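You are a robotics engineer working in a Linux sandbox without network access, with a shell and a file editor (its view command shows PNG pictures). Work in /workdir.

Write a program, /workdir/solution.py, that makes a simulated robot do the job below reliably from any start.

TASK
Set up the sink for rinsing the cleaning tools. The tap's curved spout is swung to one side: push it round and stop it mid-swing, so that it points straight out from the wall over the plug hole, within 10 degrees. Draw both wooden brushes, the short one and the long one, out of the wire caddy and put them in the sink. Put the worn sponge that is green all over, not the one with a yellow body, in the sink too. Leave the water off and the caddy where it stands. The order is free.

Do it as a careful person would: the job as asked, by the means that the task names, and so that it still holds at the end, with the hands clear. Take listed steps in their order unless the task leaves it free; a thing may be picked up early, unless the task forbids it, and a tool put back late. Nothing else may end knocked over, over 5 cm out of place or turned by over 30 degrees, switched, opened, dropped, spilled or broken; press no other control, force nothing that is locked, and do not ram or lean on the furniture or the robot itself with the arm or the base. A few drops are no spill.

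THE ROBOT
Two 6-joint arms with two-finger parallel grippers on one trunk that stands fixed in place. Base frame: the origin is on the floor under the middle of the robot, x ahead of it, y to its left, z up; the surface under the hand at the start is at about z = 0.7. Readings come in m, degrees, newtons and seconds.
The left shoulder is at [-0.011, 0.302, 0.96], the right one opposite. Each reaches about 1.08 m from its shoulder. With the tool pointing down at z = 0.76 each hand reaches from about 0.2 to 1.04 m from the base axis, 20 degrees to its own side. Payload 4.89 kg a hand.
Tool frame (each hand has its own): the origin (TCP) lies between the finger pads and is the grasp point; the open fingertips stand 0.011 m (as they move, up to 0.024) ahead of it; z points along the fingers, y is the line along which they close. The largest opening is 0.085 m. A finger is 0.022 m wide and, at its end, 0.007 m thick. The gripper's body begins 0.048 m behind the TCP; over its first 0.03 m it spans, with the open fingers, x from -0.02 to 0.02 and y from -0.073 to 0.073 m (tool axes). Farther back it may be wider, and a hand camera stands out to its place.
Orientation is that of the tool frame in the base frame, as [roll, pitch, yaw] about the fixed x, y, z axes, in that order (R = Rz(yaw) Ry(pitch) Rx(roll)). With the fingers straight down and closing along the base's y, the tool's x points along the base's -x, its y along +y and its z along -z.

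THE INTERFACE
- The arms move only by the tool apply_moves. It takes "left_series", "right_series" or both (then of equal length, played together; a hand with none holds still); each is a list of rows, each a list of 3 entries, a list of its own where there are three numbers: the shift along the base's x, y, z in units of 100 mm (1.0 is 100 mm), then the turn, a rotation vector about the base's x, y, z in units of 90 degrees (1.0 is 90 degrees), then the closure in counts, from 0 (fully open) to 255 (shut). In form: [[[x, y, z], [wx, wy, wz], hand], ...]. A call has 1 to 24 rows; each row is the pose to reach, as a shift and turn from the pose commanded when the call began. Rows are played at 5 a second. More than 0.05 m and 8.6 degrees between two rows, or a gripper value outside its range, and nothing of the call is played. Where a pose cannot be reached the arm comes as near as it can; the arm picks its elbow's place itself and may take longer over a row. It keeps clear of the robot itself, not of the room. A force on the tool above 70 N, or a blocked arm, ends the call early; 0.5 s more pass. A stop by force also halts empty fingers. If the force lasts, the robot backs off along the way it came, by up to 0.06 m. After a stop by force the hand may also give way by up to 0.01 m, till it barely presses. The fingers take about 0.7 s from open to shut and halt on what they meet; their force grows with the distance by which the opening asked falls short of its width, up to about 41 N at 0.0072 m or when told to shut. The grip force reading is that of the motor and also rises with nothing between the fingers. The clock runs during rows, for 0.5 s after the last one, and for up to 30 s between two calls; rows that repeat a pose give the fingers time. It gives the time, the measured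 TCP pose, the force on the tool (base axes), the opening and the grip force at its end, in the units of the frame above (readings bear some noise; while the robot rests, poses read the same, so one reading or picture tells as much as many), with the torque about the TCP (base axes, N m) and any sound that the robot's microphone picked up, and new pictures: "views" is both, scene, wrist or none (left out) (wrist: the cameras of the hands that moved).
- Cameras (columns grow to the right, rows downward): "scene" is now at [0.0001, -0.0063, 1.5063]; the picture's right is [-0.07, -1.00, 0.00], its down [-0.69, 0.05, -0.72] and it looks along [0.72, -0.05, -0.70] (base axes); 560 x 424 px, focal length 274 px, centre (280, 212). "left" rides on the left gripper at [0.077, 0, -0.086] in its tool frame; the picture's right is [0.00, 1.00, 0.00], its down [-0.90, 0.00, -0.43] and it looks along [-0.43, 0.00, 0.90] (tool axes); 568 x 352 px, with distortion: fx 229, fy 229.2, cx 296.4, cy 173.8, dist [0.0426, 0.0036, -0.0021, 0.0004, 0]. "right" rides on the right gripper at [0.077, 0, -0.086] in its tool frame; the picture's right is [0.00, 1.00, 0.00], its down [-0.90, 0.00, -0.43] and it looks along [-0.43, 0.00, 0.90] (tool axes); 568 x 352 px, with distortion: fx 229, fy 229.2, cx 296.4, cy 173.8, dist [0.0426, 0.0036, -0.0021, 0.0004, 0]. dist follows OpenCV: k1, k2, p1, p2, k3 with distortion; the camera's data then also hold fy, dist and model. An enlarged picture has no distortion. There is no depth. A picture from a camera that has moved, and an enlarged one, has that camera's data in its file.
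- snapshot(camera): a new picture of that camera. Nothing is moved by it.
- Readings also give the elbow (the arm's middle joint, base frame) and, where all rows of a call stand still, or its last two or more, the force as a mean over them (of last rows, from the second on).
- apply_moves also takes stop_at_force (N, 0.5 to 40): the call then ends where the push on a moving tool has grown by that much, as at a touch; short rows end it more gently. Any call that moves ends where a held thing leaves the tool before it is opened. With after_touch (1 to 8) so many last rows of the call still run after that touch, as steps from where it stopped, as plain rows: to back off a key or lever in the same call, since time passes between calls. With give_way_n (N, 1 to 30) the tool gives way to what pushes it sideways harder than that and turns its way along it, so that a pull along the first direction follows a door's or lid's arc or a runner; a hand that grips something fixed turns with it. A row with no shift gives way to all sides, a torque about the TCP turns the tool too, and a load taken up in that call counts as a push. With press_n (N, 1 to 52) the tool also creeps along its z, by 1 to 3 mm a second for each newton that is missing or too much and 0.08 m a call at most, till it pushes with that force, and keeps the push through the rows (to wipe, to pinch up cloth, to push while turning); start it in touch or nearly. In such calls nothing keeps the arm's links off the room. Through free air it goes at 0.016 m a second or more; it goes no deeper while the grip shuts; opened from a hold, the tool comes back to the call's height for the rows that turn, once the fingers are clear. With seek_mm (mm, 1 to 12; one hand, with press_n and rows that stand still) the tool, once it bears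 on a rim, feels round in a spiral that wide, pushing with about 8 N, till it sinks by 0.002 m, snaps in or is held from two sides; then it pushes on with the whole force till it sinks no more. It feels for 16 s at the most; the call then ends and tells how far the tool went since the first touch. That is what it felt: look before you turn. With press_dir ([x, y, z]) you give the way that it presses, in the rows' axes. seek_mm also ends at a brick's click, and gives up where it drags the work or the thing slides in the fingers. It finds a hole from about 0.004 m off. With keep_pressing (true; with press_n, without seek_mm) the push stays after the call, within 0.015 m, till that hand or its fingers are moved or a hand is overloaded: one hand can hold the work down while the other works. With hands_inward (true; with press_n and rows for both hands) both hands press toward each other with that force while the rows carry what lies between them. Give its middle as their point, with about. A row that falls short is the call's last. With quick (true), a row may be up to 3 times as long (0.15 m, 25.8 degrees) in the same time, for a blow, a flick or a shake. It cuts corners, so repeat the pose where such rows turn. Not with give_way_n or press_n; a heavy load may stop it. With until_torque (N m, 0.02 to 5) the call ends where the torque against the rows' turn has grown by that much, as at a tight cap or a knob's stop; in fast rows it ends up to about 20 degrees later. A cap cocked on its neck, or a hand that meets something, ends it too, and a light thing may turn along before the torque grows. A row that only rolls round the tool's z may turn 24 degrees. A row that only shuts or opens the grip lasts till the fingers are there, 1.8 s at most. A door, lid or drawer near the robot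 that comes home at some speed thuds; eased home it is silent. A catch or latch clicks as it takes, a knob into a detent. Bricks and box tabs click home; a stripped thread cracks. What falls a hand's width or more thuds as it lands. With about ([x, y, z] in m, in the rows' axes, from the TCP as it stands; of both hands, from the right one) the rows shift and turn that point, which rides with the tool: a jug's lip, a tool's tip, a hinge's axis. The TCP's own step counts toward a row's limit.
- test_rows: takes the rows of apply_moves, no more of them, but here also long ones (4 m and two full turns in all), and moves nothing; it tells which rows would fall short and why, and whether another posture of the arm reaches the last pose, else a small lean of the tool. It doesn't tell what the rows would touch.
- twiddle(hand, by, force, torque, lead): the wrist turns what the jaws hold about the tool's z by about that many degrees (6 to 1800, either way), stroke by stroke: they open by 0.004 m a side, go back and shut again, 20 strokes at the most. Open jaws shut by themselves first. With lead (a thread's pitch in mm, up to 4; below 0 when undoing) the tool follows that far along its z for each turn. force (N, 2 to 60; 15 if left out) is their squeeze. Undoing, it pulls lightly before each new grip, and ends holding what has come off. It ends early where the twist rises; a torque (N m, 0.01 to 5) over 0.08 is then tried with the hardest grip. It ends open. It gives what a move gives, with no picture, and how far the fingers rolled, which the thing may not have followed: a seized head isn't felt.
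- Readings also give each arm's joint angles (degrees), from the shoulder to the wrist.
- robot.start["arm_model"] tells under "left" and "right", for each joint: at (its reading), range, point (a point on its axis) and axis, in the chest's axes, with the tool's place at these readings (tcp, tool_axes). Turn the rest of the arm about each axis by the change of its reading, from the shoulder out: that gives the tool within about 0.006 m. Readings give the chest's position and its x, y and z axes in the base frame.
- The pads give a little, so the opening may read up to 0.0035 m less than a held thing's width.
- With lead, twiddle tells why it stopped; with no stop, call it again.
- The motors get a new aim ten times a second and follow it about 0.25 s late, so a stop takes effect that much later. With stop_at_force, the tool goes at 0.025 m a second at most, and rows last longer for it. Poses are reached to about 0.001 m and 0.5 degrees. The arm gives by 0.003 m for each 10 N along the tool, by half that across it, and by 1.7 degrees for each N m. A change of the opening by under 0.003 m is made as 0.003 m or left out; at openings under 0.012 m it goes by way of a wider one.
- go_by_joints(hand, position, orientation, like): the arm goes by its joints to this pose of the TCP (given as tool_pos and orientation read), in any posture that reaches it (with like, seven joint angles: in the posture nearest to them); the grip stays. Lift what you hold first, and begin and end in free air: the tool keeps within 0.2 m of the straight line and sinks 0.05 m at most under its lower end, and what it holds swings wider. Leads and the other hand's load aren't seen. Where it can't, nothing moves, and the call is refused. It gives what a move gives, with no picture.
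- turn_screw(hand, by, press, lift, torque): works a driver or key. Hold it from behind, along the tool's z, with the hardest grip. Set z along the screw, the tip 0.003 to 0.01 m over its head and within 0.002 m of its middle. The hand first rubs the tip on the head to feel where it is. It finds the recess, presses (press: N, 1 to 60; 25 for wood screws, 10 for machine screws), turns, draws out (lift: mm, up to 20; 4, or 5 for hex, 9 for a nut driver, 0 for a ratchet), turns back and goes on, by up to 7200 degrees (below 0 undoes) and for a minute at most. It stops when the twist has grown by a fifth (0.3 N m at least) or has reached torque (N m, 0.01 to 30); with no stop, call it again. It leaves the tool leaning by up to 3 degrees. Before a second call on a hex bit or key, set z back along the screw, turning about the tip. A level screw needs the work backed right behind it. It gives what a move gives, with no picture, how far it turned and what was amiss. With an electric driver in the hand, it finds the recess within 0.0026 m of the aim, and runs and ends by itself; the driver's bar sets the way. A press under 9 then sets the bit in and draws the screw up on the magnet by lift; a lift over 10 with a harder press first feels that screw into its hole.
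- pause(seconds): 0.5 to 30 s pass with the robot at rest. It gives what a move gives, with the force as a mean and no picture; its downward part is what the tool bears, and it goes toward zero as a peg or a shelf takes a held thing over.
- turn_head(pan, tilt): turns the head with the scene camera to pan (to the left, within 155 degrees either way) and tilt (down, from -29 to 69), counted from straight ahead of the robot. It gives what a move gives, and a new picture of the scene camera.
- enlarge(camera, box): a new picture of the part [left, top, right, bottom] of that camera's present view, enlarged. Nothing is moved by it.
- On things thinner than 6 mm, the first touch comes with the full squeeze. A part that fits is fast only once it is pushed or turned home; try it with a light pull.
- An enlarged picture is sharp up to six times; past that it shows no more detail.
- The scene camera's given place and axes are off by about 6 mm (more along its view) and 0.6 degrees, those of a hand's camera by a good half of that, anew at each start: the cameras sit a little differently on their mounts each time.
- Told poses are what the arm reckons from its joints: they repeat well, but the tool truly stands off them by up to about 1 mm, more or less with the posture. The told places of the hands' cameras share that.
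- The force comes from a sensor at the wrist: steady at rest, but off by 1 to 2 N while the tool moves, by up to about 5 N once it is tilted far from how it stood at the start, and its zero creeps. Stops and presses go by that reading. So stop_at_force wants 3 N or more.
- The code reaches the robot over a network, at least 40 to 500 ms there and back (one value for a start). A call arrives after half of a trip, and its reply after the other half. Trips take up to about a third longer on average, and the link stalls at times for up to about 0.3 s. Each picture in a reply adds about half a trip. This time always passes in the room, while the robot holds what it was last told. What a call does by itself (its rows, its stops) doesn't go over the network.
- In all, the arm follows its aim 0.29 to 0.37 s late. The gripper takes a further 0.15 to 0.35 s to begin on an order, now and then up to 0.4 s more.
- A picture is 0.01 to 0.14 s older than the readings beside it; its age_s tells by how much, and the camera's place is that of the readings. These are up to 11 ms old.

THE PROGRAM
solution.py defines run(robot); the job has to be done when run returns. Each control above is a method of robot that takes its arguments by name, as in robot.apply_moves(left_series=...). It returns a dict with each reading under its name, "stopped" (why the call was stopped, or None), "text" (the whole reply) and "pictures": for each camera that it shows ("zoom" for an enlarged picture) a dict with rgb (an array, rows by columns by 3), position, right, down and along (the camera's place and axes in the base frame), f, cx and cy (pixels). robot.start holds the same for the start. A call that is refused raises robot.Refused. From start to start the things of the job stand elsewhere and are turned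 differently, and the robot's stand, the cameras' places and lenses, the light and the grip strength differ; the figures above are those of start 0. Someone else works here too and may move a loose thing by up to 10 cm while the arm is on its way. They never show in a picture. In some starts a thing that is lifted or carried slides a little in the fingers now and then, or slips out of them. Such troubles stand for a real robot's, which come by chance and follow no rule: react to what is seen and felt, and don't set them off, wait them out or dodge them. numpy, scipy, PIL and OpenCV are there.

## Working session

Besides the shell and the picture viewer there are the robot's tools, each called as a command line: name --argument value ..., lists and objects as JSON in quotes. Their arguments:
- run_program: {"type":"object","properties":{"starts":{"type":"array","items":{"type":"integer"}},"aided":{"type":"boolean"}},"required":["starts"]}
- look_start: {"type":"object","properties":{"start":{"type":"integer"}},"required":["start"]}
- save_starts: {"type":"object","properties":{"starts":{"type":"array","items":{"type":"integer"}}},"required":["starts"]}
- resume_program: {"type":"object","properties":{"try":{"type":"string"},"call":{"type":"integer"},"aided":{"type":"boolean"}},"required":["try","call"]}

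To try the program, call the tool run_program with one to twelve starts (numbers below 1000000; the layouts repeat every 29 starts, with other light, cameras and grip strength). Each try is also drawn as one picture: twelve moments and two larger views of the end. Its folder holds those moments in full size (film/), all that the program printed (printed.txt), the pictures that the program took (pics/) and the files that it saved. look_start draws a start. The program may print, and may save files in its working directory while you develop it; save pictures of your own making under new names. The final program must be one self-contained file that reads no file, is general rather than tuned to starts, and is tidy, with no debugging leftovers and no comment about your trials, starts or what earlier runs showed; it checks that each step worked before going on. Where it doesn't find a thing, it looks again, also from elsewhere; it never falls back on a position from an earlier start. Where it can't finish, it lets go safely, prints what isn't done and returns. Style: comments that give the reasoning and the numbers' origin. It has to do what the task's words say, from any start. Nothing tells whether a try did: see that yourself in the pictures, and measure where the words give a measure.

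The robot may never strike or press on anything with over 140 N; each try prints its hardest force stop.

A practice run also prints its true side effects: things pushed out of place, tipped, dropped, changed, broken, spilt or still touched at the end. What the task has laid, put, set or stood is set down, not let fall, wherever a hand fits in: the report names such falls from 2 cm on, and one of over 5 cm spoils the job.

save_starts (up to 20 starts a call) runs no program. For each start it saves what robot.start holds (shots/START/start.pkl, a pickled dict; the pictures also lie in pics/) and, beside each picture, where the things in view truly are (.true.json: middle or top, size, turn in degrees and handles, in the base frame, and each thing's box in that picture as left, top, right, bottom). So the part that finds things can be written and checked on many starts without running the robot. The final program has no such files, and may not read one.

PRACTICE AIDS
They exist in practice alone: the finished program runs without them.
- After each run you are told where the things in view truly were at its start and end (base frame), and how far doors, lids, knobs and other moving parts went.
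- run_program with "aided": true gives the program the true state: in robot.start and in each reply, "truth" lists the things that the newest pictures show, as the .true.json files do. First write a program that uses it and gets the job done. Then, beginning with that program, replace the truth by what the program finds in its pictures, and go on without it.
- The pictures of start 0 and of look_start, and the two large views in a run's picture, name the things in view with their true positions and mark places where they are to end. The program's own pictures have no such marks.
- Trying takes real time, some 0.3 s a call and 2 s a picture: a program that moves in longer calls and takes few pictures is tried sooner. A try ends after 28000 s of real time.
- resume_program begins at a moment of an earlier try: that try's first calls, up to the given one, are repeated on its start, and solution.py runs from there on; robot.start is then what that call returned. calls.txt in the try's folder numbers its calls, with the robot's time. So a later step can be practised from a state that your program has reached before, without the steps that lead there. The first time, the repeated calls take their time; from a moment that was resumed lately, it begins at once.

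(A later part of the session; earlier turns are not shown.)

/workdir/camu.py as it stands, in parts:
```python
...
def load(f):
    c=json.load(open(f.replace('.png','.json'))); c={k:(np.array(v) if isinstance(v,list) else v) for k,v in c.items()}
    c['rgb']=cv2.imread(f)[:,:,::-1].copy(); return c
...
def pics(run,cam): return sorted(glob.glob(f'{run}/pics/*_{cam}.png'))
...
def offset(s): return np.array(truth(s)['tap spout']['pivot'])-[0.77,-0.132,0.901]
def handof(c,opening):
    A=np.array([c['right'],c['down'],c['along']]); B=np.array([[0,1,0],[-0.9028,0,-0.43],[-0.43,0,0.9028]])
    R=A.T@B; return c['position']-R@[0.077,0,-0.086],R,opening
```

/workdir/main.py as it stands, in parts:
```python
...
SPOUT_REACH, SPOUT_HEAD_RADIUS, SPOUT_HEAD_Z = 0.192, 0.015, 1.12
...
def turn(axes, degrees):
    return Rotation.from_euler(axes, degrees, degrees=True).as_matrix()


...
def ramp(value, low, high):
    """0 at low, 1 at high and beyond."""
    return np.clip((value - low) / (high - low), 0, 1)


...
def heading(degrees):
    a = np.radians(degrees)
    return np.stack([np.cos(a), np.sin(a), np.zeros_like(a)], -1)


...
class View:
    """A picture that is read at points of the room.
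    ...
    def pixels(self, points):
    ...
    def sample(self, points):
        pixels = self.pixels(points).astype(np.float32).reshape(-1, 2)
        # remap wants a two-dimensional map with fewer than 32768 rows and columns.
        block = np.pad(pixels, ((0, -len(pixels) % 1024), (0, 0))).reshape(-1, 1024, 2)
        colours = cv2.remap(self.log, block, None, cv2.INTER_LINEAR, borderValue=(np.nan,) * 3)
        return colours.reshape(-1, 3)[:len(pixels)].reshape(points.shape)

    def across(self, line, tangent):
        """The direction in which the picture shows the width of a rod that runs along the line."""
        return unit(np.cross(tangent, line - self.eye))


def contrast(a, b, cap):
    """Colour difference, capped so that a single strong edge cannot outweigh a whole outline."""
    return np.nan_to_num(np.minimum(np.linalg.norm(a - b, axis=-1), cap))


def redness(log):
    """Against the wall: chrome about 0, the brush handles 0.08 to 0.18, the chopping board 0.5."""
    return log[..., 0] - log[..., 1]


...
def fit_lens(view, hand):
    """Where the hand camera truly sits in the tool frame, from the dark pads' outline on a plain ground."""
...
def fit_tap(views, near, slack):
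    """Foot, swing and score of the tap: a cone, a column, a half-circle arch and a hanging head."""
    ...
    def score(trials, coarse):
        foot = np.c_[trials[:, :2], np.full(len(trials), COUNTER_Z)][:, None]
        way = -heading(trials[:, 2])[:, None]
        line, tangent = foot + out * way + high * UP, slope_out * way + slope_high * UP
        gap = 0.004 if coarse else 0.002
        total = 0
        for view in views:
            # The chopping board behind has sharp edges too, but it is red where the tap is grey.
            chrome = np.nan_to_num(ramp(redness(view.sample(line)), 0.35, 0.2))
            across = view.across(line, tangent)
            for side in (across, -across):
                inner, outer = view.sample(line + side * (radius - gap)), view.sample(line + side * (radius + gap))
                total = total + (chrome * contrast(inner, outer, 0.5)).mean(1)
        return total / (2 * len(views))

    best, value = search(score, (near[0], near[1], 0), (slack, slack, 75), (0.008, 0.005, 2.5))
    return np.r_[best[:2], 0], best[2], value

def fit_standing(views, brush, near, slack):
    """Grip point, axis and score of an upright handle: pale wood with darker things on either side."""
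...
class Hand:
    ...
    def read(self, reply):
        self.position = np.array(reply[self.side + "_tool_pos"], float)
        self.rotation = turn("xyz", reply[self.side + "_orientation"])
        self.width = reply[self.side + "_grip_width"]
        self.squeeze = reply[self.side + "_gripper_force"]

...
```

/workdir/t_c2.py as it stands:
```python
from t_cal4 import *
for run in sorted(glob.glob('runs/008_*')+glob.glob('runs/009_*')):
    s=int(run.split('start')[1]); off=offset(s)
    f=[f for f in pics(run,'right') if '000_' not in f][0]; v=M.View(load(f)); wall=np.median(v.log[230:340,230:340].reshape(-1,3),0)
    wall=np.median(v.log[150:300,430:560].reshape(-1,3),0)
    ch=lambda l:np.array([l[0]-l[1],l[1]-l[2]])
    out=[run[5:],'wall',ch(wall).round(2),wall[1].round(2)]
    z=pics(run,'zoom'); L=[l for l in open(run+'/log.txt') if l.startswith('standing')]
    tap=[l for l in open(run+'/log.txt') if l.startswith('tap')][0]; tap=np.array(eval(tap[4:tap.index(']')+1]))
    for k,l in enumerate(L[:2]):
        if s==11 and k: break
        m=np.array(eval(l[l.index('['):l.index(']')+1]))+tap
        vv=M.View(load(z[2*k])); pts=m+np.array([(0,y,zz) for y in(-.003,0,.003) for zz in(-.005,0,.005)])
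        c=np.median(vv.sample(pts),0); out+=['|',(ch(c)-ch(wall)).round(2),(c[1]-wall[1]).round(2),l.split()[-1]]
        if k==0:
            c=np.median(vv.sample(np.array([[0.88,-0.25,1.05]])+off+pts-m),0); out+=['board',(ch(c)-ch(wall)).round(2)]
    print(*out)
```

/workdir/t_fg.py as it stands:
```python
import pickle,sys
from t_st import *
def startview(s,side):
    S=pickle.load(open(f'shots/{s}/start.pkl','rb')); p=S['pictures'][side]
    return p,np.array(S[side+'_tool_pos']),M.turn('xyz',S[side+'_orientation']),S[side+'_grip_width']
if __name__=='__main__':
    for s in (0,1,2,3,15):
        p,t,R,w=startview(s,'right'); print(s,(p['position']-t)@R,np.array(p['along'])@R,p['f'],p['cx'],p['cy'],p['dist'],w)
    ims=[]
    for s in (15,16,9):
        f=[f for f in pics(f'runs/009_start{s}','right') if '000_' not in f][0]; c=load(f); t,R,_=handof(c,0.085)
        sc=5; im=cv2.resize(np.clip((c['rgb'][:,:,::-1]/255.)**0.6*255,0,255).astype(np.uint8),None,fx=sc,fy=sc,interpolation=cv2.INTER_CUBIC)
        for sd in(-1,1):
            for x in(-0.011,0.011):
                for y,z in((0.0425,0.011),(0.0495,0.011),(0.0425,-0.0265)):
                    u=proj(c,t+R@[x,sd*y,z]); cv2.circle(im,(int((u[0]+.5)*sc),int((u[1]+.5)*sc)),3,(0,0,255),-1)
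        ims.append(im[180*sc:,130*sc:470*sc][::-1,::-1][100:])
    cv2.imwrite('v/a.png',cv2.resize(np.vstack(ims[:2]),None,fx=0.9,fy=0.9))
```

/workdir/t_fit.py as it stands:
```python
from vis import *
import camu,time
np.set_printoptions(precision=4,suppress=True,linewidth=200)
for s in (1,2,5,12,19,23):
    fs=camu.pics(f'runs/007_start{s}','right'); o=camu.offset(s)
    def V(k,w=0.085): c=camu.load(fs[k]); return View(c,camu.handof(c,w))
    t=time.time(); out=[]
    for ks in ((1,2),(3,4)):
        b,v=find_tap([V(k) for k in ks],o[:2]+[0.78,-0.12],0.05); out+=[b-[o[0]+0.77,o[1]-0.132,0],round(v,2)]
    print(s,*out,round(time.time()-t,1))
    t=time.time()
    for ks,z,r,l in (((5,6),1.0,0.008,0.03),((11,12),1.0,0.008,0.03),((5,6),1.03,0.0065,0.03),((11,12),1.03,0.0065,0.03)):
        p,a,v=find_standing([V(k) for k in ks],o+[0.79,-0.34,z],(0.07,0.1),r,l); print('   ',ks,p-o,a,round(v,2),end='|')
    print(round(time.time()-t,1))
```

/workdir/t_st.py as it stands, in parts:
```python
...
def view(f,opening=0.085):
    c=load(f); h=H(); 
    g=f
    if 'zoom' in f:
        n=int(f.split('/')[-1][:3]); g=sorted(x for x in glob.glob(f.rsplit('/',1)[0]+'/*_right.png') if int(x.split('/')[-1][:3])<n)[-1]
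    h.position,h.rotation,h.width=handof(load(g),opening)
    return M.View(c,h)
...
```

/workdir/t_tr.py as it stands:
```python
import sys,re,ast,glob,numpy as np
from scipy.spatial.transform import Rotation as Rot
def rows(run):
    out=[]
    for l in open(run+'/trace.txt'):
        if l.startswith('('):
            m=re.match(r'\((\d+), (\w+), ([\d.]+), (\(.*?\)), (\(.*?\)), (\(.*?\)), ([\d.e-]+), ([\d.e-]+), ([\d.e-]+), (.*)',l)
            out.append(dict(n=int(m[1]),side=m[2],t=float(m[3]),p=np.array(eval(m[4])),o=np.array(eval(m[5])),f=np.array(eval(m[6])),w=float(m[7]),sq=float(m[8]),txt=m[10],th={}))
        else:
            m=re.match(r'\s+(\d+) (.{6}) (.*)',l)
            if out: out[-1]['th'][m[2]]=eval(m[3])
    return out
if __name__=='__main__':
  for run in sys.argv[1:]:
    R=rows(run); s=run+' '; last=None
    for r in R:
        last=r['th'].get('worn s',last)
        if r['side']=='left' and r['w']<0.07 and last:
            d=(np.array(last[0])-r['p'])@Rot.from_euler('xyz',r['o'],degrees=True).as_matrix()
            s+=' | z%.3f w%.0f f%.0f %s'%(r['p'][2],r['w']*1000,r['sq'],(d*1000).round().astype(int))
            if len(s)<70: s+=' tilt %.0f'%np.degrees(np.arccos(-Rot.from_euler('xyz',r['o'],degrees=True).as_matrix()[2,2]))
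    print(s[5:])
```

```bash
        """The spout's swing from straight out, seen from two places or more in front of it."""
        hand, views = self.right, []
        # The tap stands on the rim behind the middle of the bowl. Once found, its foot is kept.
        near, slack = (self.at(0.26, 0, 0), 0.05) if self.tap is None else (self.tap, 0)
        for left, z in ((-0.12, 1.13), (0.03, 1.13), (-0.05, 1.17), (-0.17, 1.10)):
            hand.move((self.at(-0.02, left, z), self.facing(70)))
            views.append(hand.look())
            if len(views) > 1:
                foot, angle, value = fit_tap(views[-3:], near, slack)
                note("tap", foot, angle, value)
                if value > 0.26:
                    self.tap = foot
                    return angle - self.yaw
        raise Trouble("the tap is not in sight")

    def centre_spout(self):
        """Put the open fingers astride the spout's head and push it along its arc with one of them."""
        hand, rotation = self.right, self.facing(70)

        def astride(angle, back=0.0, aside=0.0):
            head = self.tap - SPOUT_REACH * heading(self.yaw + angle) + SPOUT_HEAD_Z * UP
            return head + rotation @ (0, aside, -back), rotation

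        hand.grip(WIDE_OPEN)
        for _ in range(3):
            angle = self.measure_spout()
            # 10 degrees are allowed; the measure is good to about 2.
            if abs(angle) < 5:
                return
            hand.move(astride(angle, back=0.06))
            if hand.move(astride(angle), touch=6):
                raise Trouble("the fingers met the spout's head")
            # The hand runs this far ahead of the head when the trailing finger bears on it.
            aside = np.sign(angle) * (WIDE_OPEN / 2 - SPOUT_HEAD_RADIUS - 0.001)
            # The spout turns with about 1 N; 15 N would mean that it is blocked.
            hand.move(*[astride(a, aside=aside) for a in np.linspace(angle, 0, 11)], touch=15)
            hand.shift(-aside * rotation[:, 1], step=0.01)
            hand.shift(-0.07 * rotation[:, 2])
        raise Trouble("the spout does not stay over the plug hole")

    # ------------------------------------------------------------ the brushes

    def find_standing(self, brush):
        """Grip point and axis of the brush in the caddy, right of the tap; None if it is not there."""
        hand, views = self.right, []
        near = self.tap + turn("z", self.yaw) @ (0.02, -0.19, brush.grip_z)
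        hand.move((self.at(0.07, -0.17, 1.10), self.facing(66)))
        # The views close in on one point, 24 degrees apart: any wider, and the wrist would touch the
        # spout on one side or the shoulder the counter on the other.
        for yaw, height in ((2, 0.01), (-22, 0.01), (-4, 0.03), (-18, 0.03)):
            rotation = self.facing(66, yaw)
            hand.move((near - 0.13 * rotation[:, 2] + height * UP, rotation))
            views.append(hand.look(near))
            if len(views) % 2 == 0:
                middle, axis, value = fit_standing(views[-2:], brush, near, (0.08, 0.09))
                # The long brush's handle can pass for the short one's, but it goes on above it.
                rival = fit_standing(views[-2:], LONG, middle, (0.006, 0.015))[2] if brush is SHORT else 0
                note("standing", brush.name, middle - self.tap, axis, value, rival)
                if value > max(0.38, rival):
                    return middle, axis
        return None

    def draw(self, brush, middle, axis):
        """Grip the handle from the front and draw it out of its hole. Gives its axis in the tool frame."""
        hand, square = self.right, turn("z", self.yaw)
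        forward, left, up = square.T @ axis
        # The pads follow a sideways lean as far as the room beside the tap's lever allows.
        roll = np.clip(-np.degrees(np.arctan2(left, up)), -15, 15)
        # Nearly level fingers fit between the slanted plate and the brush's head; at more than
        # about 80 degrees the wrist would sink to the counter.
        rotation = square @ turn("x", roll) @ turn("y", -73) @ FINGERS_DOWN
        hand.grip(0.05)
        hand.move((middle - 0.07 * rotation[:, 2], rotation))
        seen, _, value = fit_standing([hand.look()], brush, middle, (0, 0.006))
        note("check", seen - middle, value)
        if value < 0.3:
            raise Trouble(f"the {brush.name} is no longer where it was seen")
        # The handle is taken 0.01 ahead of the TCP, so that the fingertips stay off the plate behind it.
        if hand.move((seen - 0.01 * rotation[:, 2], rotation), touch=5):
            raise Trouble(f"the fingers met something in front of the {brush.name}")
        hand.grip(0)
        note("grip", hand.width, hand.squeeze)
        if abs(hand.width - 2 * brush.radius) > 0.005:
            raise Trouble(f"the fingers missed the {brush.name}")
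        # Set it upright by turning it about the hole, then pull along the handle: the light caddy
        # slides under 2 to 3 N. The foot ends 0.04 above the plate, in case it slides in the fingers.
        hole = seen - axis * (brush.grip_z - brush.plate_z) / up
        swing = square @ turn("y", -brush.tip_over) @ turn("x", -roll) @ square.T
        axis = swing @ square @ unit(np.array([np.clip(forward, -0.3, 0.3), -np.sin(np.radians(roll)), 1]))
        upright = hole + swing @ (hand.position - hole)
        hand.move(*[(upright + rise * axis, swing @ rotation) for rise in (0.015, brush.sunk + 0.04)], step=0.008)
        note("drawn", hand.width, hand.squeeze)
        hand.shift(-0.08 * heading(self.yaw) + 0.01 * UP, step=0.02)
        if not hand.holds():
            raise Trouble(f"the {brush.name} slipped out of the fingers")
        return hand.rotation.T @ axis

    def lower_into_bowl(self, hand, spot, rotation):
        """Carry the held thing over the rim and lower it until it rests on the bowl's floor."""
        hand.move((spot + 0.98 * UP, rotation), (spot + (BOWL_Z + 0.13) * UP, rotation))
        touched = hand.move((spot + (BOWL_Z + 0.015) * UP, rotation), touch=4)
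        note("down", touched, hand.position, hand.width, hand.squeeze)

    def brush_in_bowl(self):
        """Whether a handle lies on the bowl's floor, apart from any that was seen there before."""
        def allowed(points):
            apart = [np.linalg.norm(points - other, axis=-1) > 0.06 for other in self.laid]
            return np.all([self.over_bowl(points, 0.01)] + apart, 0)

        for view in self.bowl_views(self.right):
            middle, _, value = fit_lying(view, self.at(0, 0, BOWL_Z + 0.02), (0.22, 0.36), allowed)
            note("lying", middle, value)
            if value > 0.12:
                self.laid.append(middle)
                return True
        return False

    def move_brush(self, brush):
        hand = self.right
        hand.grip(WIDE_OPEN)
        standing = self.find_standing(brush)
        if standing:
            held = self.draw(brush, *standing)
            # Lay it level and pointing at the wall, its thick head 6 degrees higher than the handle's end.
            pitch = np.degrees(np.arctan2(held[2], -held[0])) + 6
            self.lower_into_bowl(hand, self.at(-0.04, brush.lane, 0), self.facing(pitch))
            hand.grip(0.055)
            hand.shift((1.0 - hand.position[2]) * UP)
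        # A brush that slipped out on the way has most likely landed in the bowl as well.
        if not self.brush_in_bowl():
            raise Trouble(f"the {brush.name} is neither in the caddy nor in the bowl")

    # ------------------------------------------------------------ the sponge

    def spot_sponge(self):
        """Places on the counter where the head camera sees something like the sponge, the likeliest first."""
        grid = self.sink + plane(np.arange(-0.34, 0.4, 0.005), np.arange(-0.8, 0.8, 0.005), COUNTER_Z + SPONGE[2] / 2)
        for view in self.head_views():
            fits = [fit_sponge(view, patch, COUNTER_Z, 0.05) for patch in green_patches(view, grid)]
            note("spot", fits)
            for middle, yaw, value in sorted(fits, key=lambda fit: -fit[2]):
                if value > 0.09 and not self.over_bowl(middle):
                    yield middle, yaw

    def plan_pinch(self, middle, yaw):
        """The pose, and its spin about the upright, that has the open fingers astride the sponge's width.

        The dish rack stands just beyond the sponge, so hand and camera are to reach as little as possible
        to that side. Rolling helps, but lifts one finger, which then catches only the sponge's top edge.
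        """
        hand, outward = self.left, heading(self.yaw + 90)
        body = np.vstack([plane([-0.02, 0.02], [-0.073, 0.073], -0.048).reshape(-1, 3),
                          [(0.1, -0.025, -0.07), (0.1, 0.025, -0.07)]])
        plans = []
        for spin in (yaw, yaw + 180, yaw - 180):
            # Half of the 0.012 that the open fingers have to spare goes into keeping off the rack.
            across = heading(spin + 90)
            centre = middle - 0.006 * across * (across @ outward)
            for pitch in range(-45, 46, 5):
                for roll in range(-18, 19, 3):
                    rotation = turn("xyz", (roll, pitch, spin)) @ FINGERS_DOWN
                    lowest = (fingertips(WIDE_OPEN) @ rotation[2]).min()
                    position = np.r_[centre[:2], COUNTER_Z + 0.004 - lowest]
                    shoulder = min(hand.shoulder_angle(position - back * rotation[:, 2], rotation) for back in (0, 0.13))
                    # The last joint reads shoulder + spin, and is kept within half a turn.
                    if shoulder > -18 and abs(shoulder + spin) < 160:
                        overhang = max(((position - middle + body @ rotation.T) @ outward).max(), 0.055)
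                        cost = 4000 * overhang + 0.05 * pitch ** 2 + 0.25 * roll ** 2 + 0.1 * abs(spin)
                        plans.append((cost, position, rotation, spin))
        if not plans:
            raise Trouble("the sponge lies out of the left hand's reach")
        return min(plans, key=lambda plan: plan[0])[1:]

    def close_in(self, middle, yaw):
        """Bring the fingers astride the sponge, looking again at each stage in case it has been moved.
        Gives the hand's spin, or None if no sponge is there."""
        hand, back = self.left, 0.13
        position, rotation, spin = self.plan_pinch(middle, yaw)
        for _ in range(10):
            if hand.move((position - back * rotation[:, 2], rotation), touch=None if back else 5):
                note("touch", hand.position, position)
                if hand.position[2] > position[2] + 0.006:
                    raise Trouble("the fingers met something beside the sponge")
            before = middle
            middle, yaw, value = fit_sponge(hand.look(), middle, COUNTER_Z, 0.13)
            moved = np.linalg.norm(middle - before)
            note("sponge", back, middle, yaw, value, moved, rotation[2], spin)
            if back == 0 and value > 0.1 and moved < 0.015:
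                return spin
            if back == 0 or moved > 0.02:
                hand.shift((back - 0.13) * rotation[:, 2])
                if value < 0.14:
                    return None
                position, rotation, spin = self.plan_pinch(middle, yaw)
                back = 0.13
            elif value < 0.14:
                return None
            elif back > 0.1:
                position, rotation, spin = self.plan_pinch(middle, yaw)
                back = 0.06
            else:
                position = position + middle - before
                back = 0
        raise Trouble("the sponge does not lie still")

    def release_sponge(self):
        """Open, and make sure that the soft sponge does not hang on a finger before the hand goes up."""
        hand = self.left
        for _ in range(3):
            hand.grip(WIDE_OPEN)
            # With the fingertips all but on the floor, it is pushed up off their edges.
            hand.shift((BOWL_Z + tip_length(WIDE_OPEN) + 0.003 - hand.position[2]) * UP, touch=6)
            hand.shift(0.035 * UP, step=0.012)
            view = hand.look()
            lying, hanging = (fit_sponge(view, hand.position, BOWL_Z + z, 0.04)[2] for z in (0, 0.035))
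            note("released", lying, hanging)
            if lying > hanging:
                break
            hand.shift(-0.03 * UP, touch=6)
            hand.grip(SPONGE[1] - 0.005, rise=0.003)
        hand.grip(WIDE_OPEN)
        hand.shift((1.0 - hand.position[2]) * UP)

    def sponge_in_bowl(self):
        grid = self.sink + plane(np.arange(-0.22, 0.22, 0.005), np.arange(-0.365, 0.365, 0.005), BOWL_Z + SPONGE[2] / 2)
        for view in self.bowl_views(self.left):
            fits = [fit_sponge(view, patch, BOWL_Z, 0.05) for patch in green_patches(view, grid)]
            note("in sink", fits)
            if any(value > 0.11 for _, _, value in fits):
                return True
        return False

    def move_sponge(self):
        hand = self.left
        hand.grip(WIDE_OPEN)
        for middle, yaw in self.spot_sponge():
            spin = self.close_in(middle, yaw)
            if spin is None:
                hand.shift(-0.07 * hand.rotation[:, 2])
                hand.park()
                continue
            # A quarter less than its width holds it with about 6 N. The tips reach further as they
            # close, so the hand rises to keep them 0.002 off the counter.
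            opening = 0.75 * SPONGE[1]
            lowest = hand.position[2] + (fingertips(opening) @ hand.rotation[2]).min()
            hand.grip(opening, rise=max(0, COUNTER_Z + 0.002 - lowest))
            note("grip", hand.width, hand.squeeze)
            hand.shift(-0.08 * hand.rotation[:, 2], step=0.015)
            note("lifted", hand.width, hand.squeeze)
            if not hand.holds():
                raise Trouble("the fingers missed the sponge")
            self.lower_into_bowl(hand, self.at(-0.04, 0.16, 0), turn("z", spin) @ FINGERS_DOWN)
            self.release_sponge()
            break
        if not self.sponge_in_bowl():
            raise Trouble("the green sponge is neither on the counter nor in the bowl")

    # ------------------------------------------------------------ when a step fails

    def back_off(self, hand):
        """Set down what the hand may hold, open it and take it out the way it points, to its parking place."""
        if hand.holds():
            if self.over_bowl(hand.position, 0.05):
                self.lower_into_bowl(hand, self.at(-0.04, hand.sign * 0.17, 0), self.facing(0))
            else:
                hand.shift(-0.12 * UP, touch=3)
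        hand.grip(min(WIDE_OPEN, hand.width + 0.02))
        if hand.position[2] < COUNTER_Z:
            hand.shift((1.0 - hand.position[2]) * UP)
        elif hand.position[2] < 1.2:
            hand.shift(-0.1 * hand.rotation[:, 2])
        hand.park()

    def attempt(self, hand, step, *arguments):
        """Try a step several times, each from a fresh look. Gives None, or why it failed in the end."""
        reason = None
        for _ in range(ATTEMPTS):
            try:
                step(*arguments)
                return None
            except (Trouble, self.robot.Refused) as trouble:
                reason = str(trouble)
                note("TROUBLE", reason)
                self.back_off(hand)
        return reason


def run(robot):
    job = Job(robot)
    # The swung spout is in the way of the caddy, and the short brush stands in front of the long one.
    steps = [("the spout is not over the plug hole", job.right, job.centre_spout),
             ("the short brush is not in the sink", job.right, job.move_brush, SHORT),
             ("the long brush is not in the sink", job.right, job.move_brush, LONG),
             ("the green sponge is not in the sink", job.left, job.move_sponge),
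             ("the spout has not stayed over the plug hole", job.right, job.centre_spout)]
    try:
        job.get_ready()
        while steps:
            undone, hand, *step = steps[0]
            reason = job.attempt(hand, *step)
            steps.pop(0)
            if reason:
                print(f"Not done: {undone} ({reason}).")
            if not steps or steps[0][1] is not hand:
                hand.park()
    except (Trouble, robot.Refused) as trouble:
        print(f"Stopped ({trouble}). Not done: " + "; ".join(step[0] for step in steps) + ".")
E
cat > t_off.py <<'E'
import builtins; builtins.note=lambda *a:None
from t_cal4 import *
import time
def mkhand(r,lens,cast):
    return type('H',(),dict(position=r['p'],rotation=M.turn('xyz',r['o']),width=r['w'],lens=lens,cast=cast))
def calib(run):
    P=paired(run,'right'); f,c,r=P[0]; h=mkhand(r,None,None); v=M.View(c); lens,val=M.fit_lens(v,h)
    wall=np.median(v.log[150:300,430:560].reshape(-1,3),0); return P,lens,wall-wall.mean(),val
if __name__=='__main__':
  rng=np.random.default_rng(0)
  for run in sorted(glob.glob('runs/008_*')+glob.glob('runs/009_*')):
    s=int(run.split('start')[1]); P,lens,cast,val=calib(run); true=np.array([0.77,-0.132,0])+offset(s)
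    R=[r for r in rows(run) if r['side']=='right' and r['n'] in(5,7)]
    vs=[M.View(c,mkhand(r,lens,cast)) for (f,c,_),r in zip(P[:2],R)]
    out=[s,round(val,2)]
    for k in range(3):
        foot,a,v=M.fit_tap(vs,true+np.r_[rng.uniform(-.025,.025,2),0],0.05); out+=[((foot-true)[:2]*1000).round(0),round(a,1),round(v,2)]
    if s not in(15,):
        vs=[M.View(c,mkhand(r,lens,cast)) for f,c,r in P[2:4]]; _,a,v=M.fit_tap(vs,foot,0); out+=['after',round(a,1),round(v,2)]
    print(*out)
E
time python3 t_off.py
```

```text
Traceback (most recent call last):
  File "/workdir/t_off.py", line 2, in <module>
    from t_cal4 import *
  File "/workdir/t_cal4.py", line 1, in <module>
    from t_cal3 import *
  File "/workdir/t_cal3.py", line 1, in <module>
    from t_cal2 import *
  File "/workdir/t_cal2.py", line 1, in <module>
    from t_cal import *
  File "/workdir/t_cal.py", line 1, in <module>
    from t_fg import *
  File "/workdir/t_fg.py", line 2, in <module>
    from t_st import *
  File "/workdir/t_st.py", line 5, in <module>
    from main import unit,woodness,search
ImportError: cannot import name 'woodness' from 'main' (/workdir/main.py). Did you mean: 'redness'?

real	0m0.309s
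user	0m0.390s
sys	0m0.041s
```

```bash
cd /workdir && mkdir -p old && mv t_cal*.py t_fg.py t_st.py t_c2.py t_col.py t_fit.py t_sink.py t_sp*.py t_tap*.py old/ && cat > off.py <<'E'
import builtins; builtins.note=lambda *a:None
import glob,sys,numpy as np,cv2
from camu import *
from t_tr import rows
import main as M
np.set_printoptions(precision=4,suppress=True,linewidth=200)
def paired(run,side,zoom=False):
    R=[r for r in rows(run) if r['side']==side]; out=[]; last=None
    for f in sorted(pics(run,side)+(pics(run,'zoom') if zoom else [])):
        if '000_' in f: continue
        c=load(f)
        if 'zoom' in f:
            if last is not None and np.linalg.norm(out[-1][1]['position']-c['position'])<0.005: out.append((f,c,last))
            continue
        t0,R0,_=handof(c,0)
        d=np.array([np.linalg.norm(r['p']-t0)+0.1*np.linalg.norm(M.turn('xyz',r['o'])-R0) for r in R])
        ok=[r for r,x in zip(R,d) if x<d.min()+0.0015 and (last is None or r['n']>=last['n'])] or [R[d.argmin()]]
        last=ok[0]; out.append((f,c,last))
    return out
def mkhand(r,lens=np.array([0.077,0,-0.086]),cast=0):
    return type('H',(),dict(position=r['p'],rotation=M.turn('xyz',r['o']),width=r['w'],lens=lens,cast=cast))
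def calib(run):
    P=paired(run,'right',True); f,c,r=P[0]; v=M.View(c); lens,val=M.fit_lens(v,mkhand(r))
    wall=np.median(v.log[150:300,430:560].reshape(-1,3),0); return P,lens,wall-wall.mean(),val
E
cat > t_off.py <<'E'
from off import *
rng=np.random.default_rng(0)
for run in sorted(glob.glob('runs/008_*')+glob.glob('runs/009_*')):
    s=int(run.split('start')[1]); P,lens,cast,val=calib(run); true=np.array([0.77,-0.132,0])+offset(s)
    V=[M.View(c,mkhand(r,lens,cast)) for f,c,r in P]
    out=[s,round(val,2)]
    for k in range(2):
        foot,a,v=M.fit_tap(V[:2],true+np.r_[rng.uniform(-.025,.025,2),0],0.05); out+=[((foot-true)[:2]*1000).round(0),round(a,1),round(v,2)]
    if s not in(15,):
        _,a,v=M.fit_tap(V[2:4],foot,0); out+=['after',round(a,1),round(v,2)]
    Z=[v for v,(f,c,r) in zip(V,P) if 'zoom' in f]
    for k,b in enumerate((M.SHORT,M.LONG)):
        if len(Z)<2*k+2 or (s==11 and k): continue
        near=true+(0.02,-0.19,0)
        m,ax,v=M.fit_standing(Z[2*k:2*k+2],b,near,(0.08,0.09)); out+=['|',((m-offset(s))[:2]*1000).round(0),ax[:2].round(2),round(v,2)]
        if k==0: out+=['rival',round(M.fit_standing(Z[:2],M.LONG,m,(0.006,0.015))[2],2)]
        else:
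            m,ax,v=M.fit_standing(Z[2:4],M.SHORT,near,(0.08,0.09)); out+=['false',round(v,2),round(M.fit_standing(Z[2:4],M.LONG,m,(0.006,0.015))[2],2)]
    print(*out)
E
time python3 t_off.py
```

```text
3 0.56 [2. 1.] 50.0 0.41 [1. 1.] 50.0 0.4 after 0.3 0.33 | [ 771. -320.] [-0.02  0.09] 0.55 rival 0.3
4 0.45 [7. 0.] 50.0 0.37 [6. 0.] 50.0 0.37 after 0.0 0.27 | [ 771. -319.] [0.   0.06] 0.54 rival 0.25 | [ 825. -316.] [-0.17  0.09] 0.6 false 0.29 0.6
6 0.53 [1. 2.] 50.6 0.4 [1. 1.] 50.3 0.4 after 0.9 0.33 | [ 769. -320.] [0.   0.09] 0.58 rival 0.23 | [ 825. -307.] [-0.05  0.37] 0.6 false 0.27 0.6
7 0.48 [ 3. -1.] 50.6 0.38 [ 2. -1.] 50.9 0.38 after 2.2 0.32 | [ 769. -320.] [-0.05  0.09] 0.56 rival 0.23 | [ 823. -312.] [-0.24  0.38] 0.5 false 0.3 0.5
10 0.55 [2. 1.] 50.9 0.41 [2. 1.] 50.6 0.41 after -0.3 0.33 | [ 770. -320.] [0.   0.07] 0.57 rival 0.26 | [ 820. -316.] [-0.17  0.07] 0.61 false 0.35 0.62
11 0.55 [ 3. -0.] 50.6 0.41 [ 4. -0.] 50.6 0.41 after -0.9 0.35 | [ 768. -320.] [-0.1   0.09] 0.58 rival 0.25
13 0.52 [4. 2.] 51.2 0.39 [4. 2.] 50.9 0.39 after -0.3 0.33 | [ 768. -320.] [-0.07  0.07] 0.55 rival 0.25 | [ 820. -315.] [-0.15  0.09] 0.57 false 0.29 0.57
14 0.55 [2. 0.] 50.0 0.41 [2. 0.] 50.0 0.41 after 0.3 0.36 | [ 770. -320.] [0.02 0.07] 0.54 rival 0.25 | [ 821. -318.] [-0.17  0.09] 0.64 false 0.32 0.64
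15 0.51 [ 2. -0.] 55.6 0.37 [ 2. -0.] 55.6 0.37
16 0.5 [2. 1.] 51.6 0.39 [3. 1.] 51.2 0.4 after 0.3 0.31
17 0.53 [ 2. -1.] 50.6 0.42 [ 2. -1.] 50.9 0.42 after 0.9 0.34 | [ 774. -322.] [0.05 0.09] 0.37 rival 0.26 | [ 825. -318.] [-0.12  0.15] 0.5 false 0.27 0.5
18 0.53 [2. 1.] 50.6 0.4 [2. 1.] 50.6 0.4 after 0.0 0.31 | [ 769. -320.] [-0.02  0.09] 0.59 rival 0.29 | [ 819. -317.] [-0.05  0.09] 0.6 false 0.34 0.6
20 0.53 [2. 2.] 57.8 0.4 [1. 3.] 58.1 0.4 after 0.0 0.33 | [ 770. -319.] [-0.07  0.07] 0.52 rival 0.24 | [ 822. -316.] [-0.15  0.11] 0.68 false 0.35 0.68
3 0.57 [3. 1.] 50.6 0.41 [3. 1.] 50.6 0.4 after 0.3 0.34 | [ 770. -320.] [-0.05  0.07] 0.57 rival 0.27 | [ 822. -317.] [-0.15  0.11] 0.66 false 0.35 0.66
8 0.57 [ 2. -0.] 50.3 0.42 [ 2. -1.] 50.3 0.42 after 0.0 0.37 | [ 770. -320.] [-0.1   0.07] 0.55 rival 0.25 | [ 819. -316.] [-0.1   0.11] 0.65 false 0.32 0.65
9 0.55 [ 2. -0.] 50.3 0.41 [ 3. -0.] 50.0 0.41 after 0.3 0.35 | [ 771. -321.] [-0.1   0.09] 0.59 rival 0.25 | [ 809. -313.] [-0.1   0.13] 0.63 false 0.32 0.63
real	0m31.445s
user	0m31.283s
sys	0m0.232s
```

```bash
cd /workdir && cat > t_tp.py <<'E'
from off import *
def tap_pts(foot,ang):
    column = [(0, z, 0, 1, np.interp(z, (0, 0.175), (0.0286, 0.012))) for z in np.linspace(0.015, 0.25, 11)]
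    bend = M.SPOUT_REACH / 2
    arch = [(bend * (1 - np.cos(a)), 0.254 + bend * np.sin(a), np.sin(a), np.cos(a), 0.012) for a in np.radians(np.linspace(10, 170, 12))]
    head = [(M.SPOUT_REACH, z, 0, 1, 0.015) for z in np.linspace(0.2, 0.255, 10)]
    out, high, so, sh, radius = np.array(column + arch + head).T[..., None]
    way=-M.heading(np.array(float(ang))); return np.r_[foot[:2],0.9]+out*way+high*M.UP, so*way+sh*M.UP, radius
def draw(c,v,sets,sc=4,size=(150,260)):
    im=cv2.resize(np.clip(c['rgb'][:,:,::-1]*1.4,0,255).astype(np.uint8),None,fx=sc,fy=sc,interpolation=cv2.INTER_CUBIC)
    for foot,ang,col in sets:
        line,t,r=tap_pts(foot,ang); ac=v.across(line,t)
        for s in(-1,1):
            for u in v.pixels(line+s*ac*r): cv2.circle(im,(int((u[0]+.5)*sc),int((u[1]+.5)*sc)),2,col,-1)
    u=v.pixels(line[[5,-1]]).mean(0); x0=int(max(0,u[0]-size[0]*0.6)*sc)
    return im[130*sc:300*sc,x0:x0+int(size[0]*1.2*sc)][::-1,::-1]
if __name__=='__main__':
    ims=[]
    for s,ang in((20,58),(15,55.6)):
        P,lens,cast,val=calib(f'runs/009_start{s}'); true=np.array([0.77,-0.132,0])+offset(s)
        ims.append(np.hstack([draw(c,M.View(c,mkhand(r,lens,cast)),[(true+[.002,.001,0],ang,(0,255,0)),(true,50,(0,0,255))]) for f,c,r in P[:2]]))
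    cv2.imwrite('v/a.png',np.vstack(ims))
E
python3 t_tp.py
```

```text
(no output)
```

View /workdir/v/a.png

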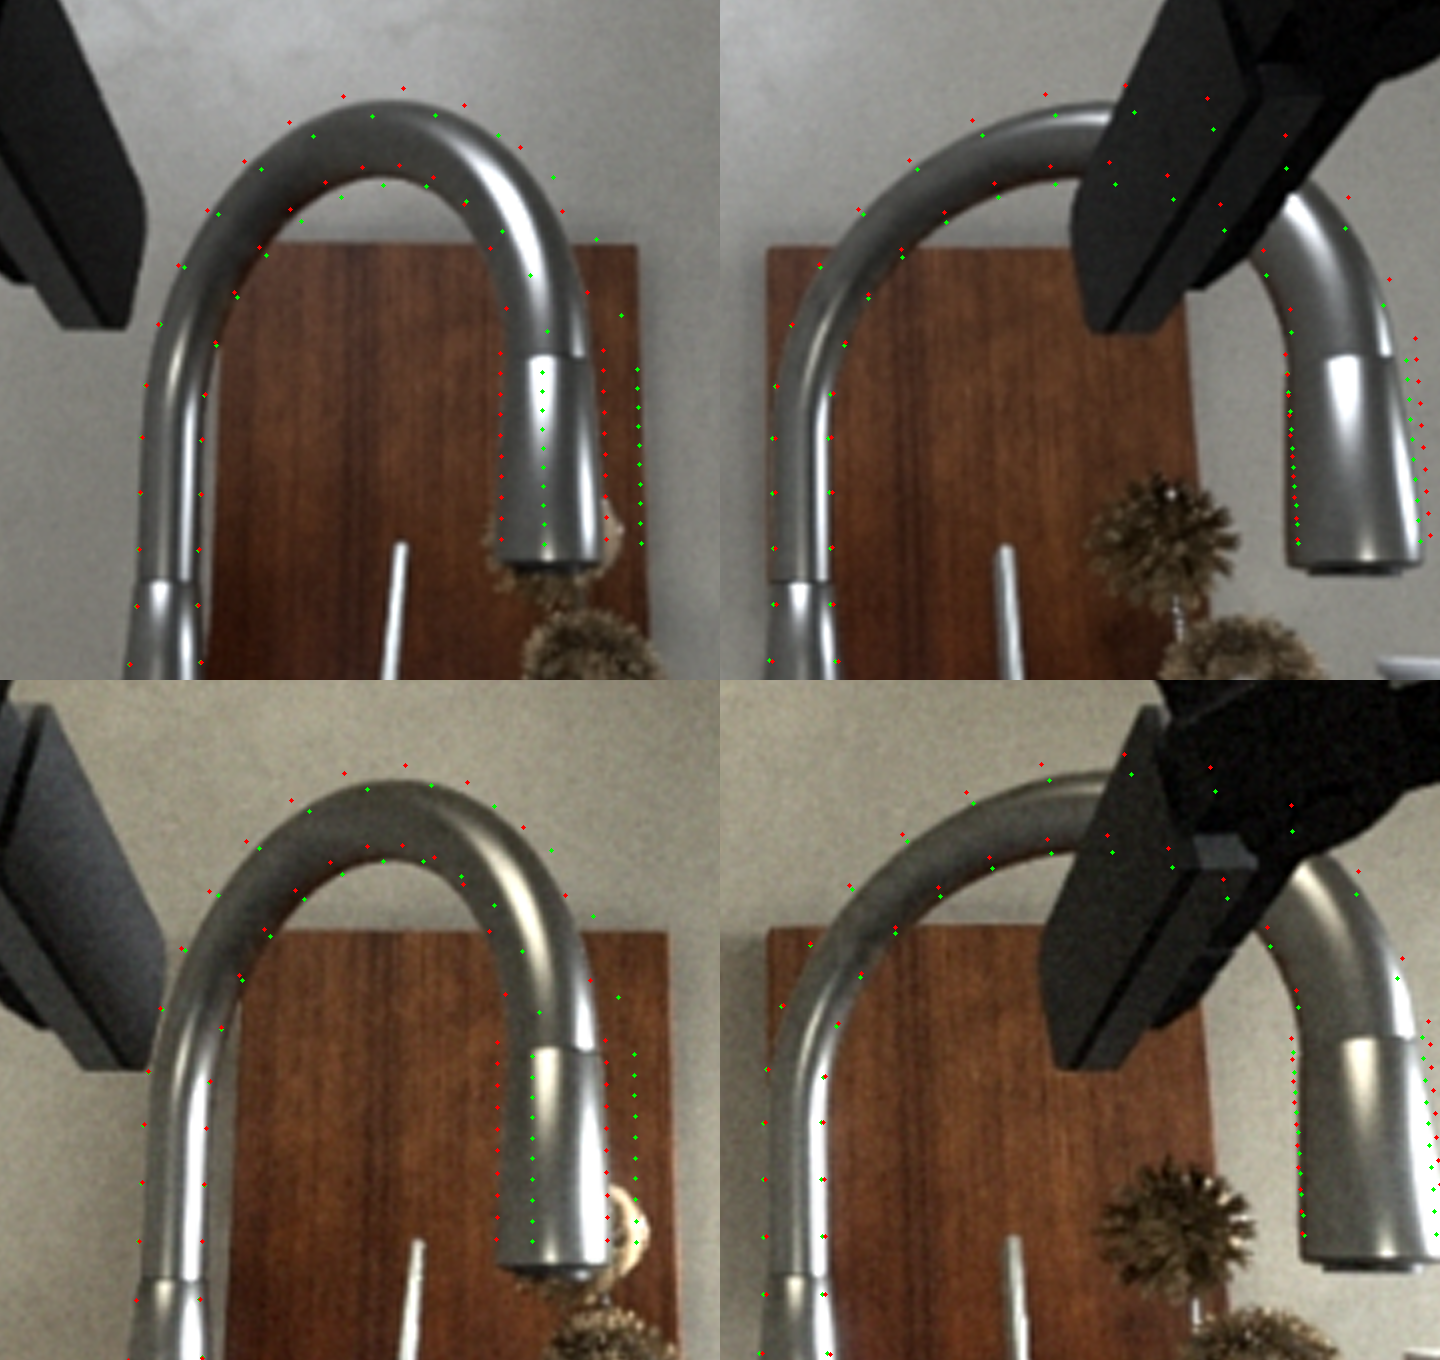

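```bash
cd /workdir && cat > t_tm.py <<'E'
from off import *
from scipy.optimize import minimize
D=[]
for run in sorted(glob.glob('runs/008_*')+glob.glob('runs/009_*')):
    s=int(run.split('start')[1]); P,lens,cast,val=calib(run); true=np.array([0.77,-0.132,0])+offset(s)
    D.append(([M.View(c,mkhand(r,lens,cast)) for f,c,r in P[:2]],true))
def sc(p,gap,parts=False):
    reach,az,rt,rh0,rh1,rc0,rc1,dx,dy=p
    column = [(0, z, 0, 1, np.interp(z, (0, 0.175), (rc0, rc1)) if z<0.175 else rt) for z in np.linspace(0.015, 0.25, 11)]
    bend = reach / 2
    arch = [(bend * (1 - np.cos(a)), az + bend * np.sin(a), np.sin(a), np.cos(a), rt) for a in np.radians(np.linspace(10, 170, 12))]
    head = [(reach, z, 0, 1, np.interp(z,(0.195,0.25),(rh0,rh1))) for z in np.linspace(0.2, 0.25, 10)]
    out, high, so, sh, radius = np.array(column + arch + head).T[..., None]
    way=-M.heading(np.array(50.)); T=0
    for vs,true in D:
        line=true+[dx,dy,0.9]+out*way+high*M.UP; t=so*way+sh*M.UP
        for v in vs:
            ac=v.across(line,t)
            for s in(ac,-ac): T=T+M.contrast(v.sample(line+s*(radius-gap)),v.sample(line+s*(radius+gap)),0.6)
    T=T/len(D)/4
    return T if parts else T.mean()
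p=np.array([0.192,0.25,0.012,0.015,0.013,0.0286,0.012,0,0])
for gap in(0.002,0.001):
  for it in range(3):
    for i in range(9):
        c=[p+np.eye(9)[i]*d for d in np.arange(-3,3.1,1)*gap/4]; p=max(c,key=lambda q:sc(q,gap))
  print(p,sc(p,gap))
print(sc(p,0.002,True).round(2))
E
time python3 t_tm.py
```

```text
[0.1915 0.2505 0.0125 0.016  0.0135 0.0276 0.014  0.0015 0.    ] 0.45888463
[0.1923 0.2507 0.0123 0.0165 0.0135 0.0286 0.0132 0.0015 0.0003] 0.3688766
[0.43 0.55 0.51 0.29 0.39 0.55 0.52 0.48 0.46 0.46 0.45 0.45 0.37 0.34 0.48 0.59 0.6  0.48 0.32 0.3  0.3  0.3  0.45 0.48 0.49 0.55 0.54 0.52 0.51 0.5  0.47 0.45 0.47]
real	0m5.604s
user	0m5.582s
sys	0m0.204s
```

```bash
cd /workdir && python3 - <<'E'
s=open('main.py').read()
s=s.replace('''    column = [(0, z, 0, 1, np.interp(z, (0, 0.175), (0.0286, 0.012))) for z in np.linspace(0.015, 0.25, 11)]
    bend = SPOUT_REACH / 2
    arch = [(bend * (1 - np.cos(a)), 0.254 + bend * np.sin(a), np.sin(a), np.cos(a), 0.012)
            for a in np.radians(np.linspace(10, 170, 12))]
    head = [(SPOUT_REACH, z, 0, 1, SPOUT_HEAD_RADIUS) for z in np.linspace(0.2, 0.255, 10)]
''','''    # Each point of its centre line: way out, height over the counter, the line's slope, and radius.
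    column = [(0, z, 0, 1, np.interp(z, (0, 0.185), (0.0286, 0.0123))) for z in np.linspace(0.015, 0.25, 11)]
    bend = SPOUT_REACH / 2
    arch = [(bend * (1 - np.cos(a)), 0.2505 + bend * np.sin(a), np.sin(a), np.cos(a), 0.0123)
            for a in np.radians(np.linspace(10, 170, 12))]
    head = [(SPOUT_REACH, z, 0, 1, radius) for z, radius in np.linspace((0.2, 0.016), (0.25, 0.0135), 10)]
''')
s=s.replace('''            # The chopping board behind has sharp edges too, but it is red where the tap is grey.
            chrome = np.nan_to_num(ramp(redness(view.sample(line)), 0.35, 0.2))
            across = view.across(line, tangent)
            for side in (across, -across):
                inner, outer = view.sample(line + side * (radius - gap)), view.sample(line + side * (radius + gap))
                total = total + (chrome * contrast(inner, outer, 0.5)).mean(1)
''','''            across = view.across(line, tangent)
            # The chopping board behind has sharp edges too, but it is red where the tap is grey.
            red = np.maximum(*(redness(view.sample(line + side * radius / 2)) for side in (across, -across)))
            chrome = np.nan_to_num(ramp(red, 0.35, 0.2))
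            for side in (across, -across):
                inner, outer = view.sample(line + side * (radius - gap)), view.sample(line + side * (radius + gap))
                total = total + (chrome * contrast(inner, outer, 0.5)).mean(1)
''')
open('main.py','w').write(s)
E
cat > t_off2.py <<'E'
from off import *
rng=np.random.default_rng(0)
orig=M.search
for run in sorted(glob.glob('runs/008_*')+glob.glob('runs/009_*')):
    s=int(run.split('start')[1]); P,lens,cast,val=calib(run); true=np.array([0.77,-0.132,0])+offset(s)
    V=[M.View(c,mkhand(r,lens,cast)) for f,c,r in P[:4]]
    out=[s]; keep={}
    def spy(score,*a): keep['s']=score; return orig(score,*a)
    M.search=spy
    foot,a,v=M.fit_tap(V[:2],true+np.r_[rng.uniform(-.025,.025,2),0],0.05); out+=[((foot-true)[:2]*1000).round(0),round(a,1),round(v,2)]
    def rival(a):
        T=np.array([(foot[0]+dx,foot[1],x) for x in np.arange(-75,75,0.5) if abs(x-a)>5 for dx in(-.006,0,.006)]); sv=keep['s'](T,False); return round(sv.max(),2),T[sv.argmax(),2]
    out+=['next',*rival(a)]
    if s!=15: _,a,v=M.fit_tap(V[2:4],foot,0); out+=['after',round(a,1),round(v,2),'next',*rival(a)]
    print(*out)
E
python3 t_off2.py
```

```text
3 [-0.  2.] 50.3 0.41 next 0.34 55.5 after 0.6 0.33 next 0.24 -4.5
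4 [3. 4.] 51.6 0.38 next 0.31 57.0 after 1.9 0.31 next 0.21 -4.0
6 [-0.  1.] 49.7 0.4 next 0.35 55.0 after 0.9 0.33 next 0.24 -4.5
7 [ 1. -2.] 50.3 0.4 next 0.34 55.5 after 2.2 0.33 next 0.22 -8.0
10 [ 2. -0.] 49.7 0.42 next 0.34 55.0 after -0.6 0.34 next 0.25 -6.0
11 [2. 0.] 50.0 0.43 next 0.35 55.5 after 0.0 0.35 next 0.25 -5.5
13 [5. 2.] 50.3 0.41 next 0.36 55.5 after 0.0 0.33 next 0.25 -5.5
14 [2. 0.] 49.7 0.42 next 0.34 55.0 after 0.0 0.36 next 0.25 -12.0
15 [ 0. -0.] 50.0 0.4 next 0.32 55.5
16 [3. 1.] 50.6 0.42 next 0.31 56.0 after 0.3 0.32 next 0.22 -5.0
17 [ 2. -1.] 50.3 0.43 next 0.35 55.5 after 0.6 0.35 next 0.25 -5.0
18 [3. 0.] 50.0 0.41 next 0.32 55.5 after 0.0 0.32 next 0.22 -11.5
20 [2. 2.] 50.0 0.42 next 0.38 55.5 after -0.3 0.34 next 0.25 -6.0
3 [3. 1.] 50.0 0.41 next 0.32 67.0 after 0.3 0.34 next 0.24 -5.0
8 [0. 0.] 50.3 0.43 next 0.36 55.5 after 0.3 0.37 next 0.27 -6.0
9 [2. 0.] 50.0 0.43 next 0.34 55.5 after 0.3 0.36 next 0.25 -11.5
```

```bash
cd /workdir && cat > t_ov.py <<'E'
from off import *
def overlay(c,v,middle,axis,brush):
    im=cv2.resize(c['rgb'][:,:,::-1].copy(),None,fx=2,fy=2,interpolation=cv2.INTER_CUBIC)
    line=middle+np.linspace(-brush.free/2,brush.free/2,9)[:,None]*axis; ac=v.across(line,axis)
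    for s in(-1,1):
        for u in v.pixels(line+s*ac*brush.radius): cv2.circle(im,(int(u[0]*2+.5),int(u[1]*2+.5)),2,(0,255,0),-1)
    u=v.pixels(middle)*2; x0=int(np.clip(u[0]-200,0,im.shape[1]-400)); y0=int(np.clip(u[1]-200,0,im.shape[0]-400))
    prof=v.sample(line[4]+np.arange(-0.012,0.0121,0.002)[:,None]*ac[4]); print(M.redness(prof).round(2),(prof[:,1]-prof[:,2]).round(2),prof[:,1].round(1),sep='\n')
    return im[y0:y0+400,x0:x0+400][::-1,::-1]
if __name__=='__main__':
    run='runs/009_start17'; P,lens,cast,val=calib(run); print(cast); Z=[(c,M.View(c,mkhand(r,lens,cast))) for f,c,r in P if 'zoom' in f]
    m,ax,val=M.fit_standing([z[1] for z in Z[:2]],M.SHORT,np.array([0.79,-0.27,0]),(0.08,0.09))
    cv2.imwrite('v/a.png',np.hstack([overlay(c,v,m,ax,M.SHORT) for c,v in Z[:2]]))
E
python3 t_ov.py
```

```text
[ 0.0827  0.0298 -0.1125]
[0.64 0.69 0.53 0.02 0.02 0.08 0.09 0.1  0.11 0.12 0.14 0.41 0.66]
[ 0.39  0.41  0.42  0.02 -0.01  0.05  0.07  0.08  0.1   0.09  0.12  0.31  0.64]
[3.  3.1 3.3 5.4 5.4 5.2 5.1 4.9 4.6 4.5 4.4 3.5 3.1]
[-0.01 -0.01  0.01  0.05  0.08  0.09  0.1   0.12  0.12  0.11  0.17  0.56  0.23]
[-0.03 -0.02 -0.01  0.01  0.06  0.08  0.1   0.1   0.11  0.16  0.13  0.33  0.17]
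[5.  5.  5.4 5.3 5.1 4.8 4.6 4.5 4.4 4.2 3.9 3.4 3.8]
```

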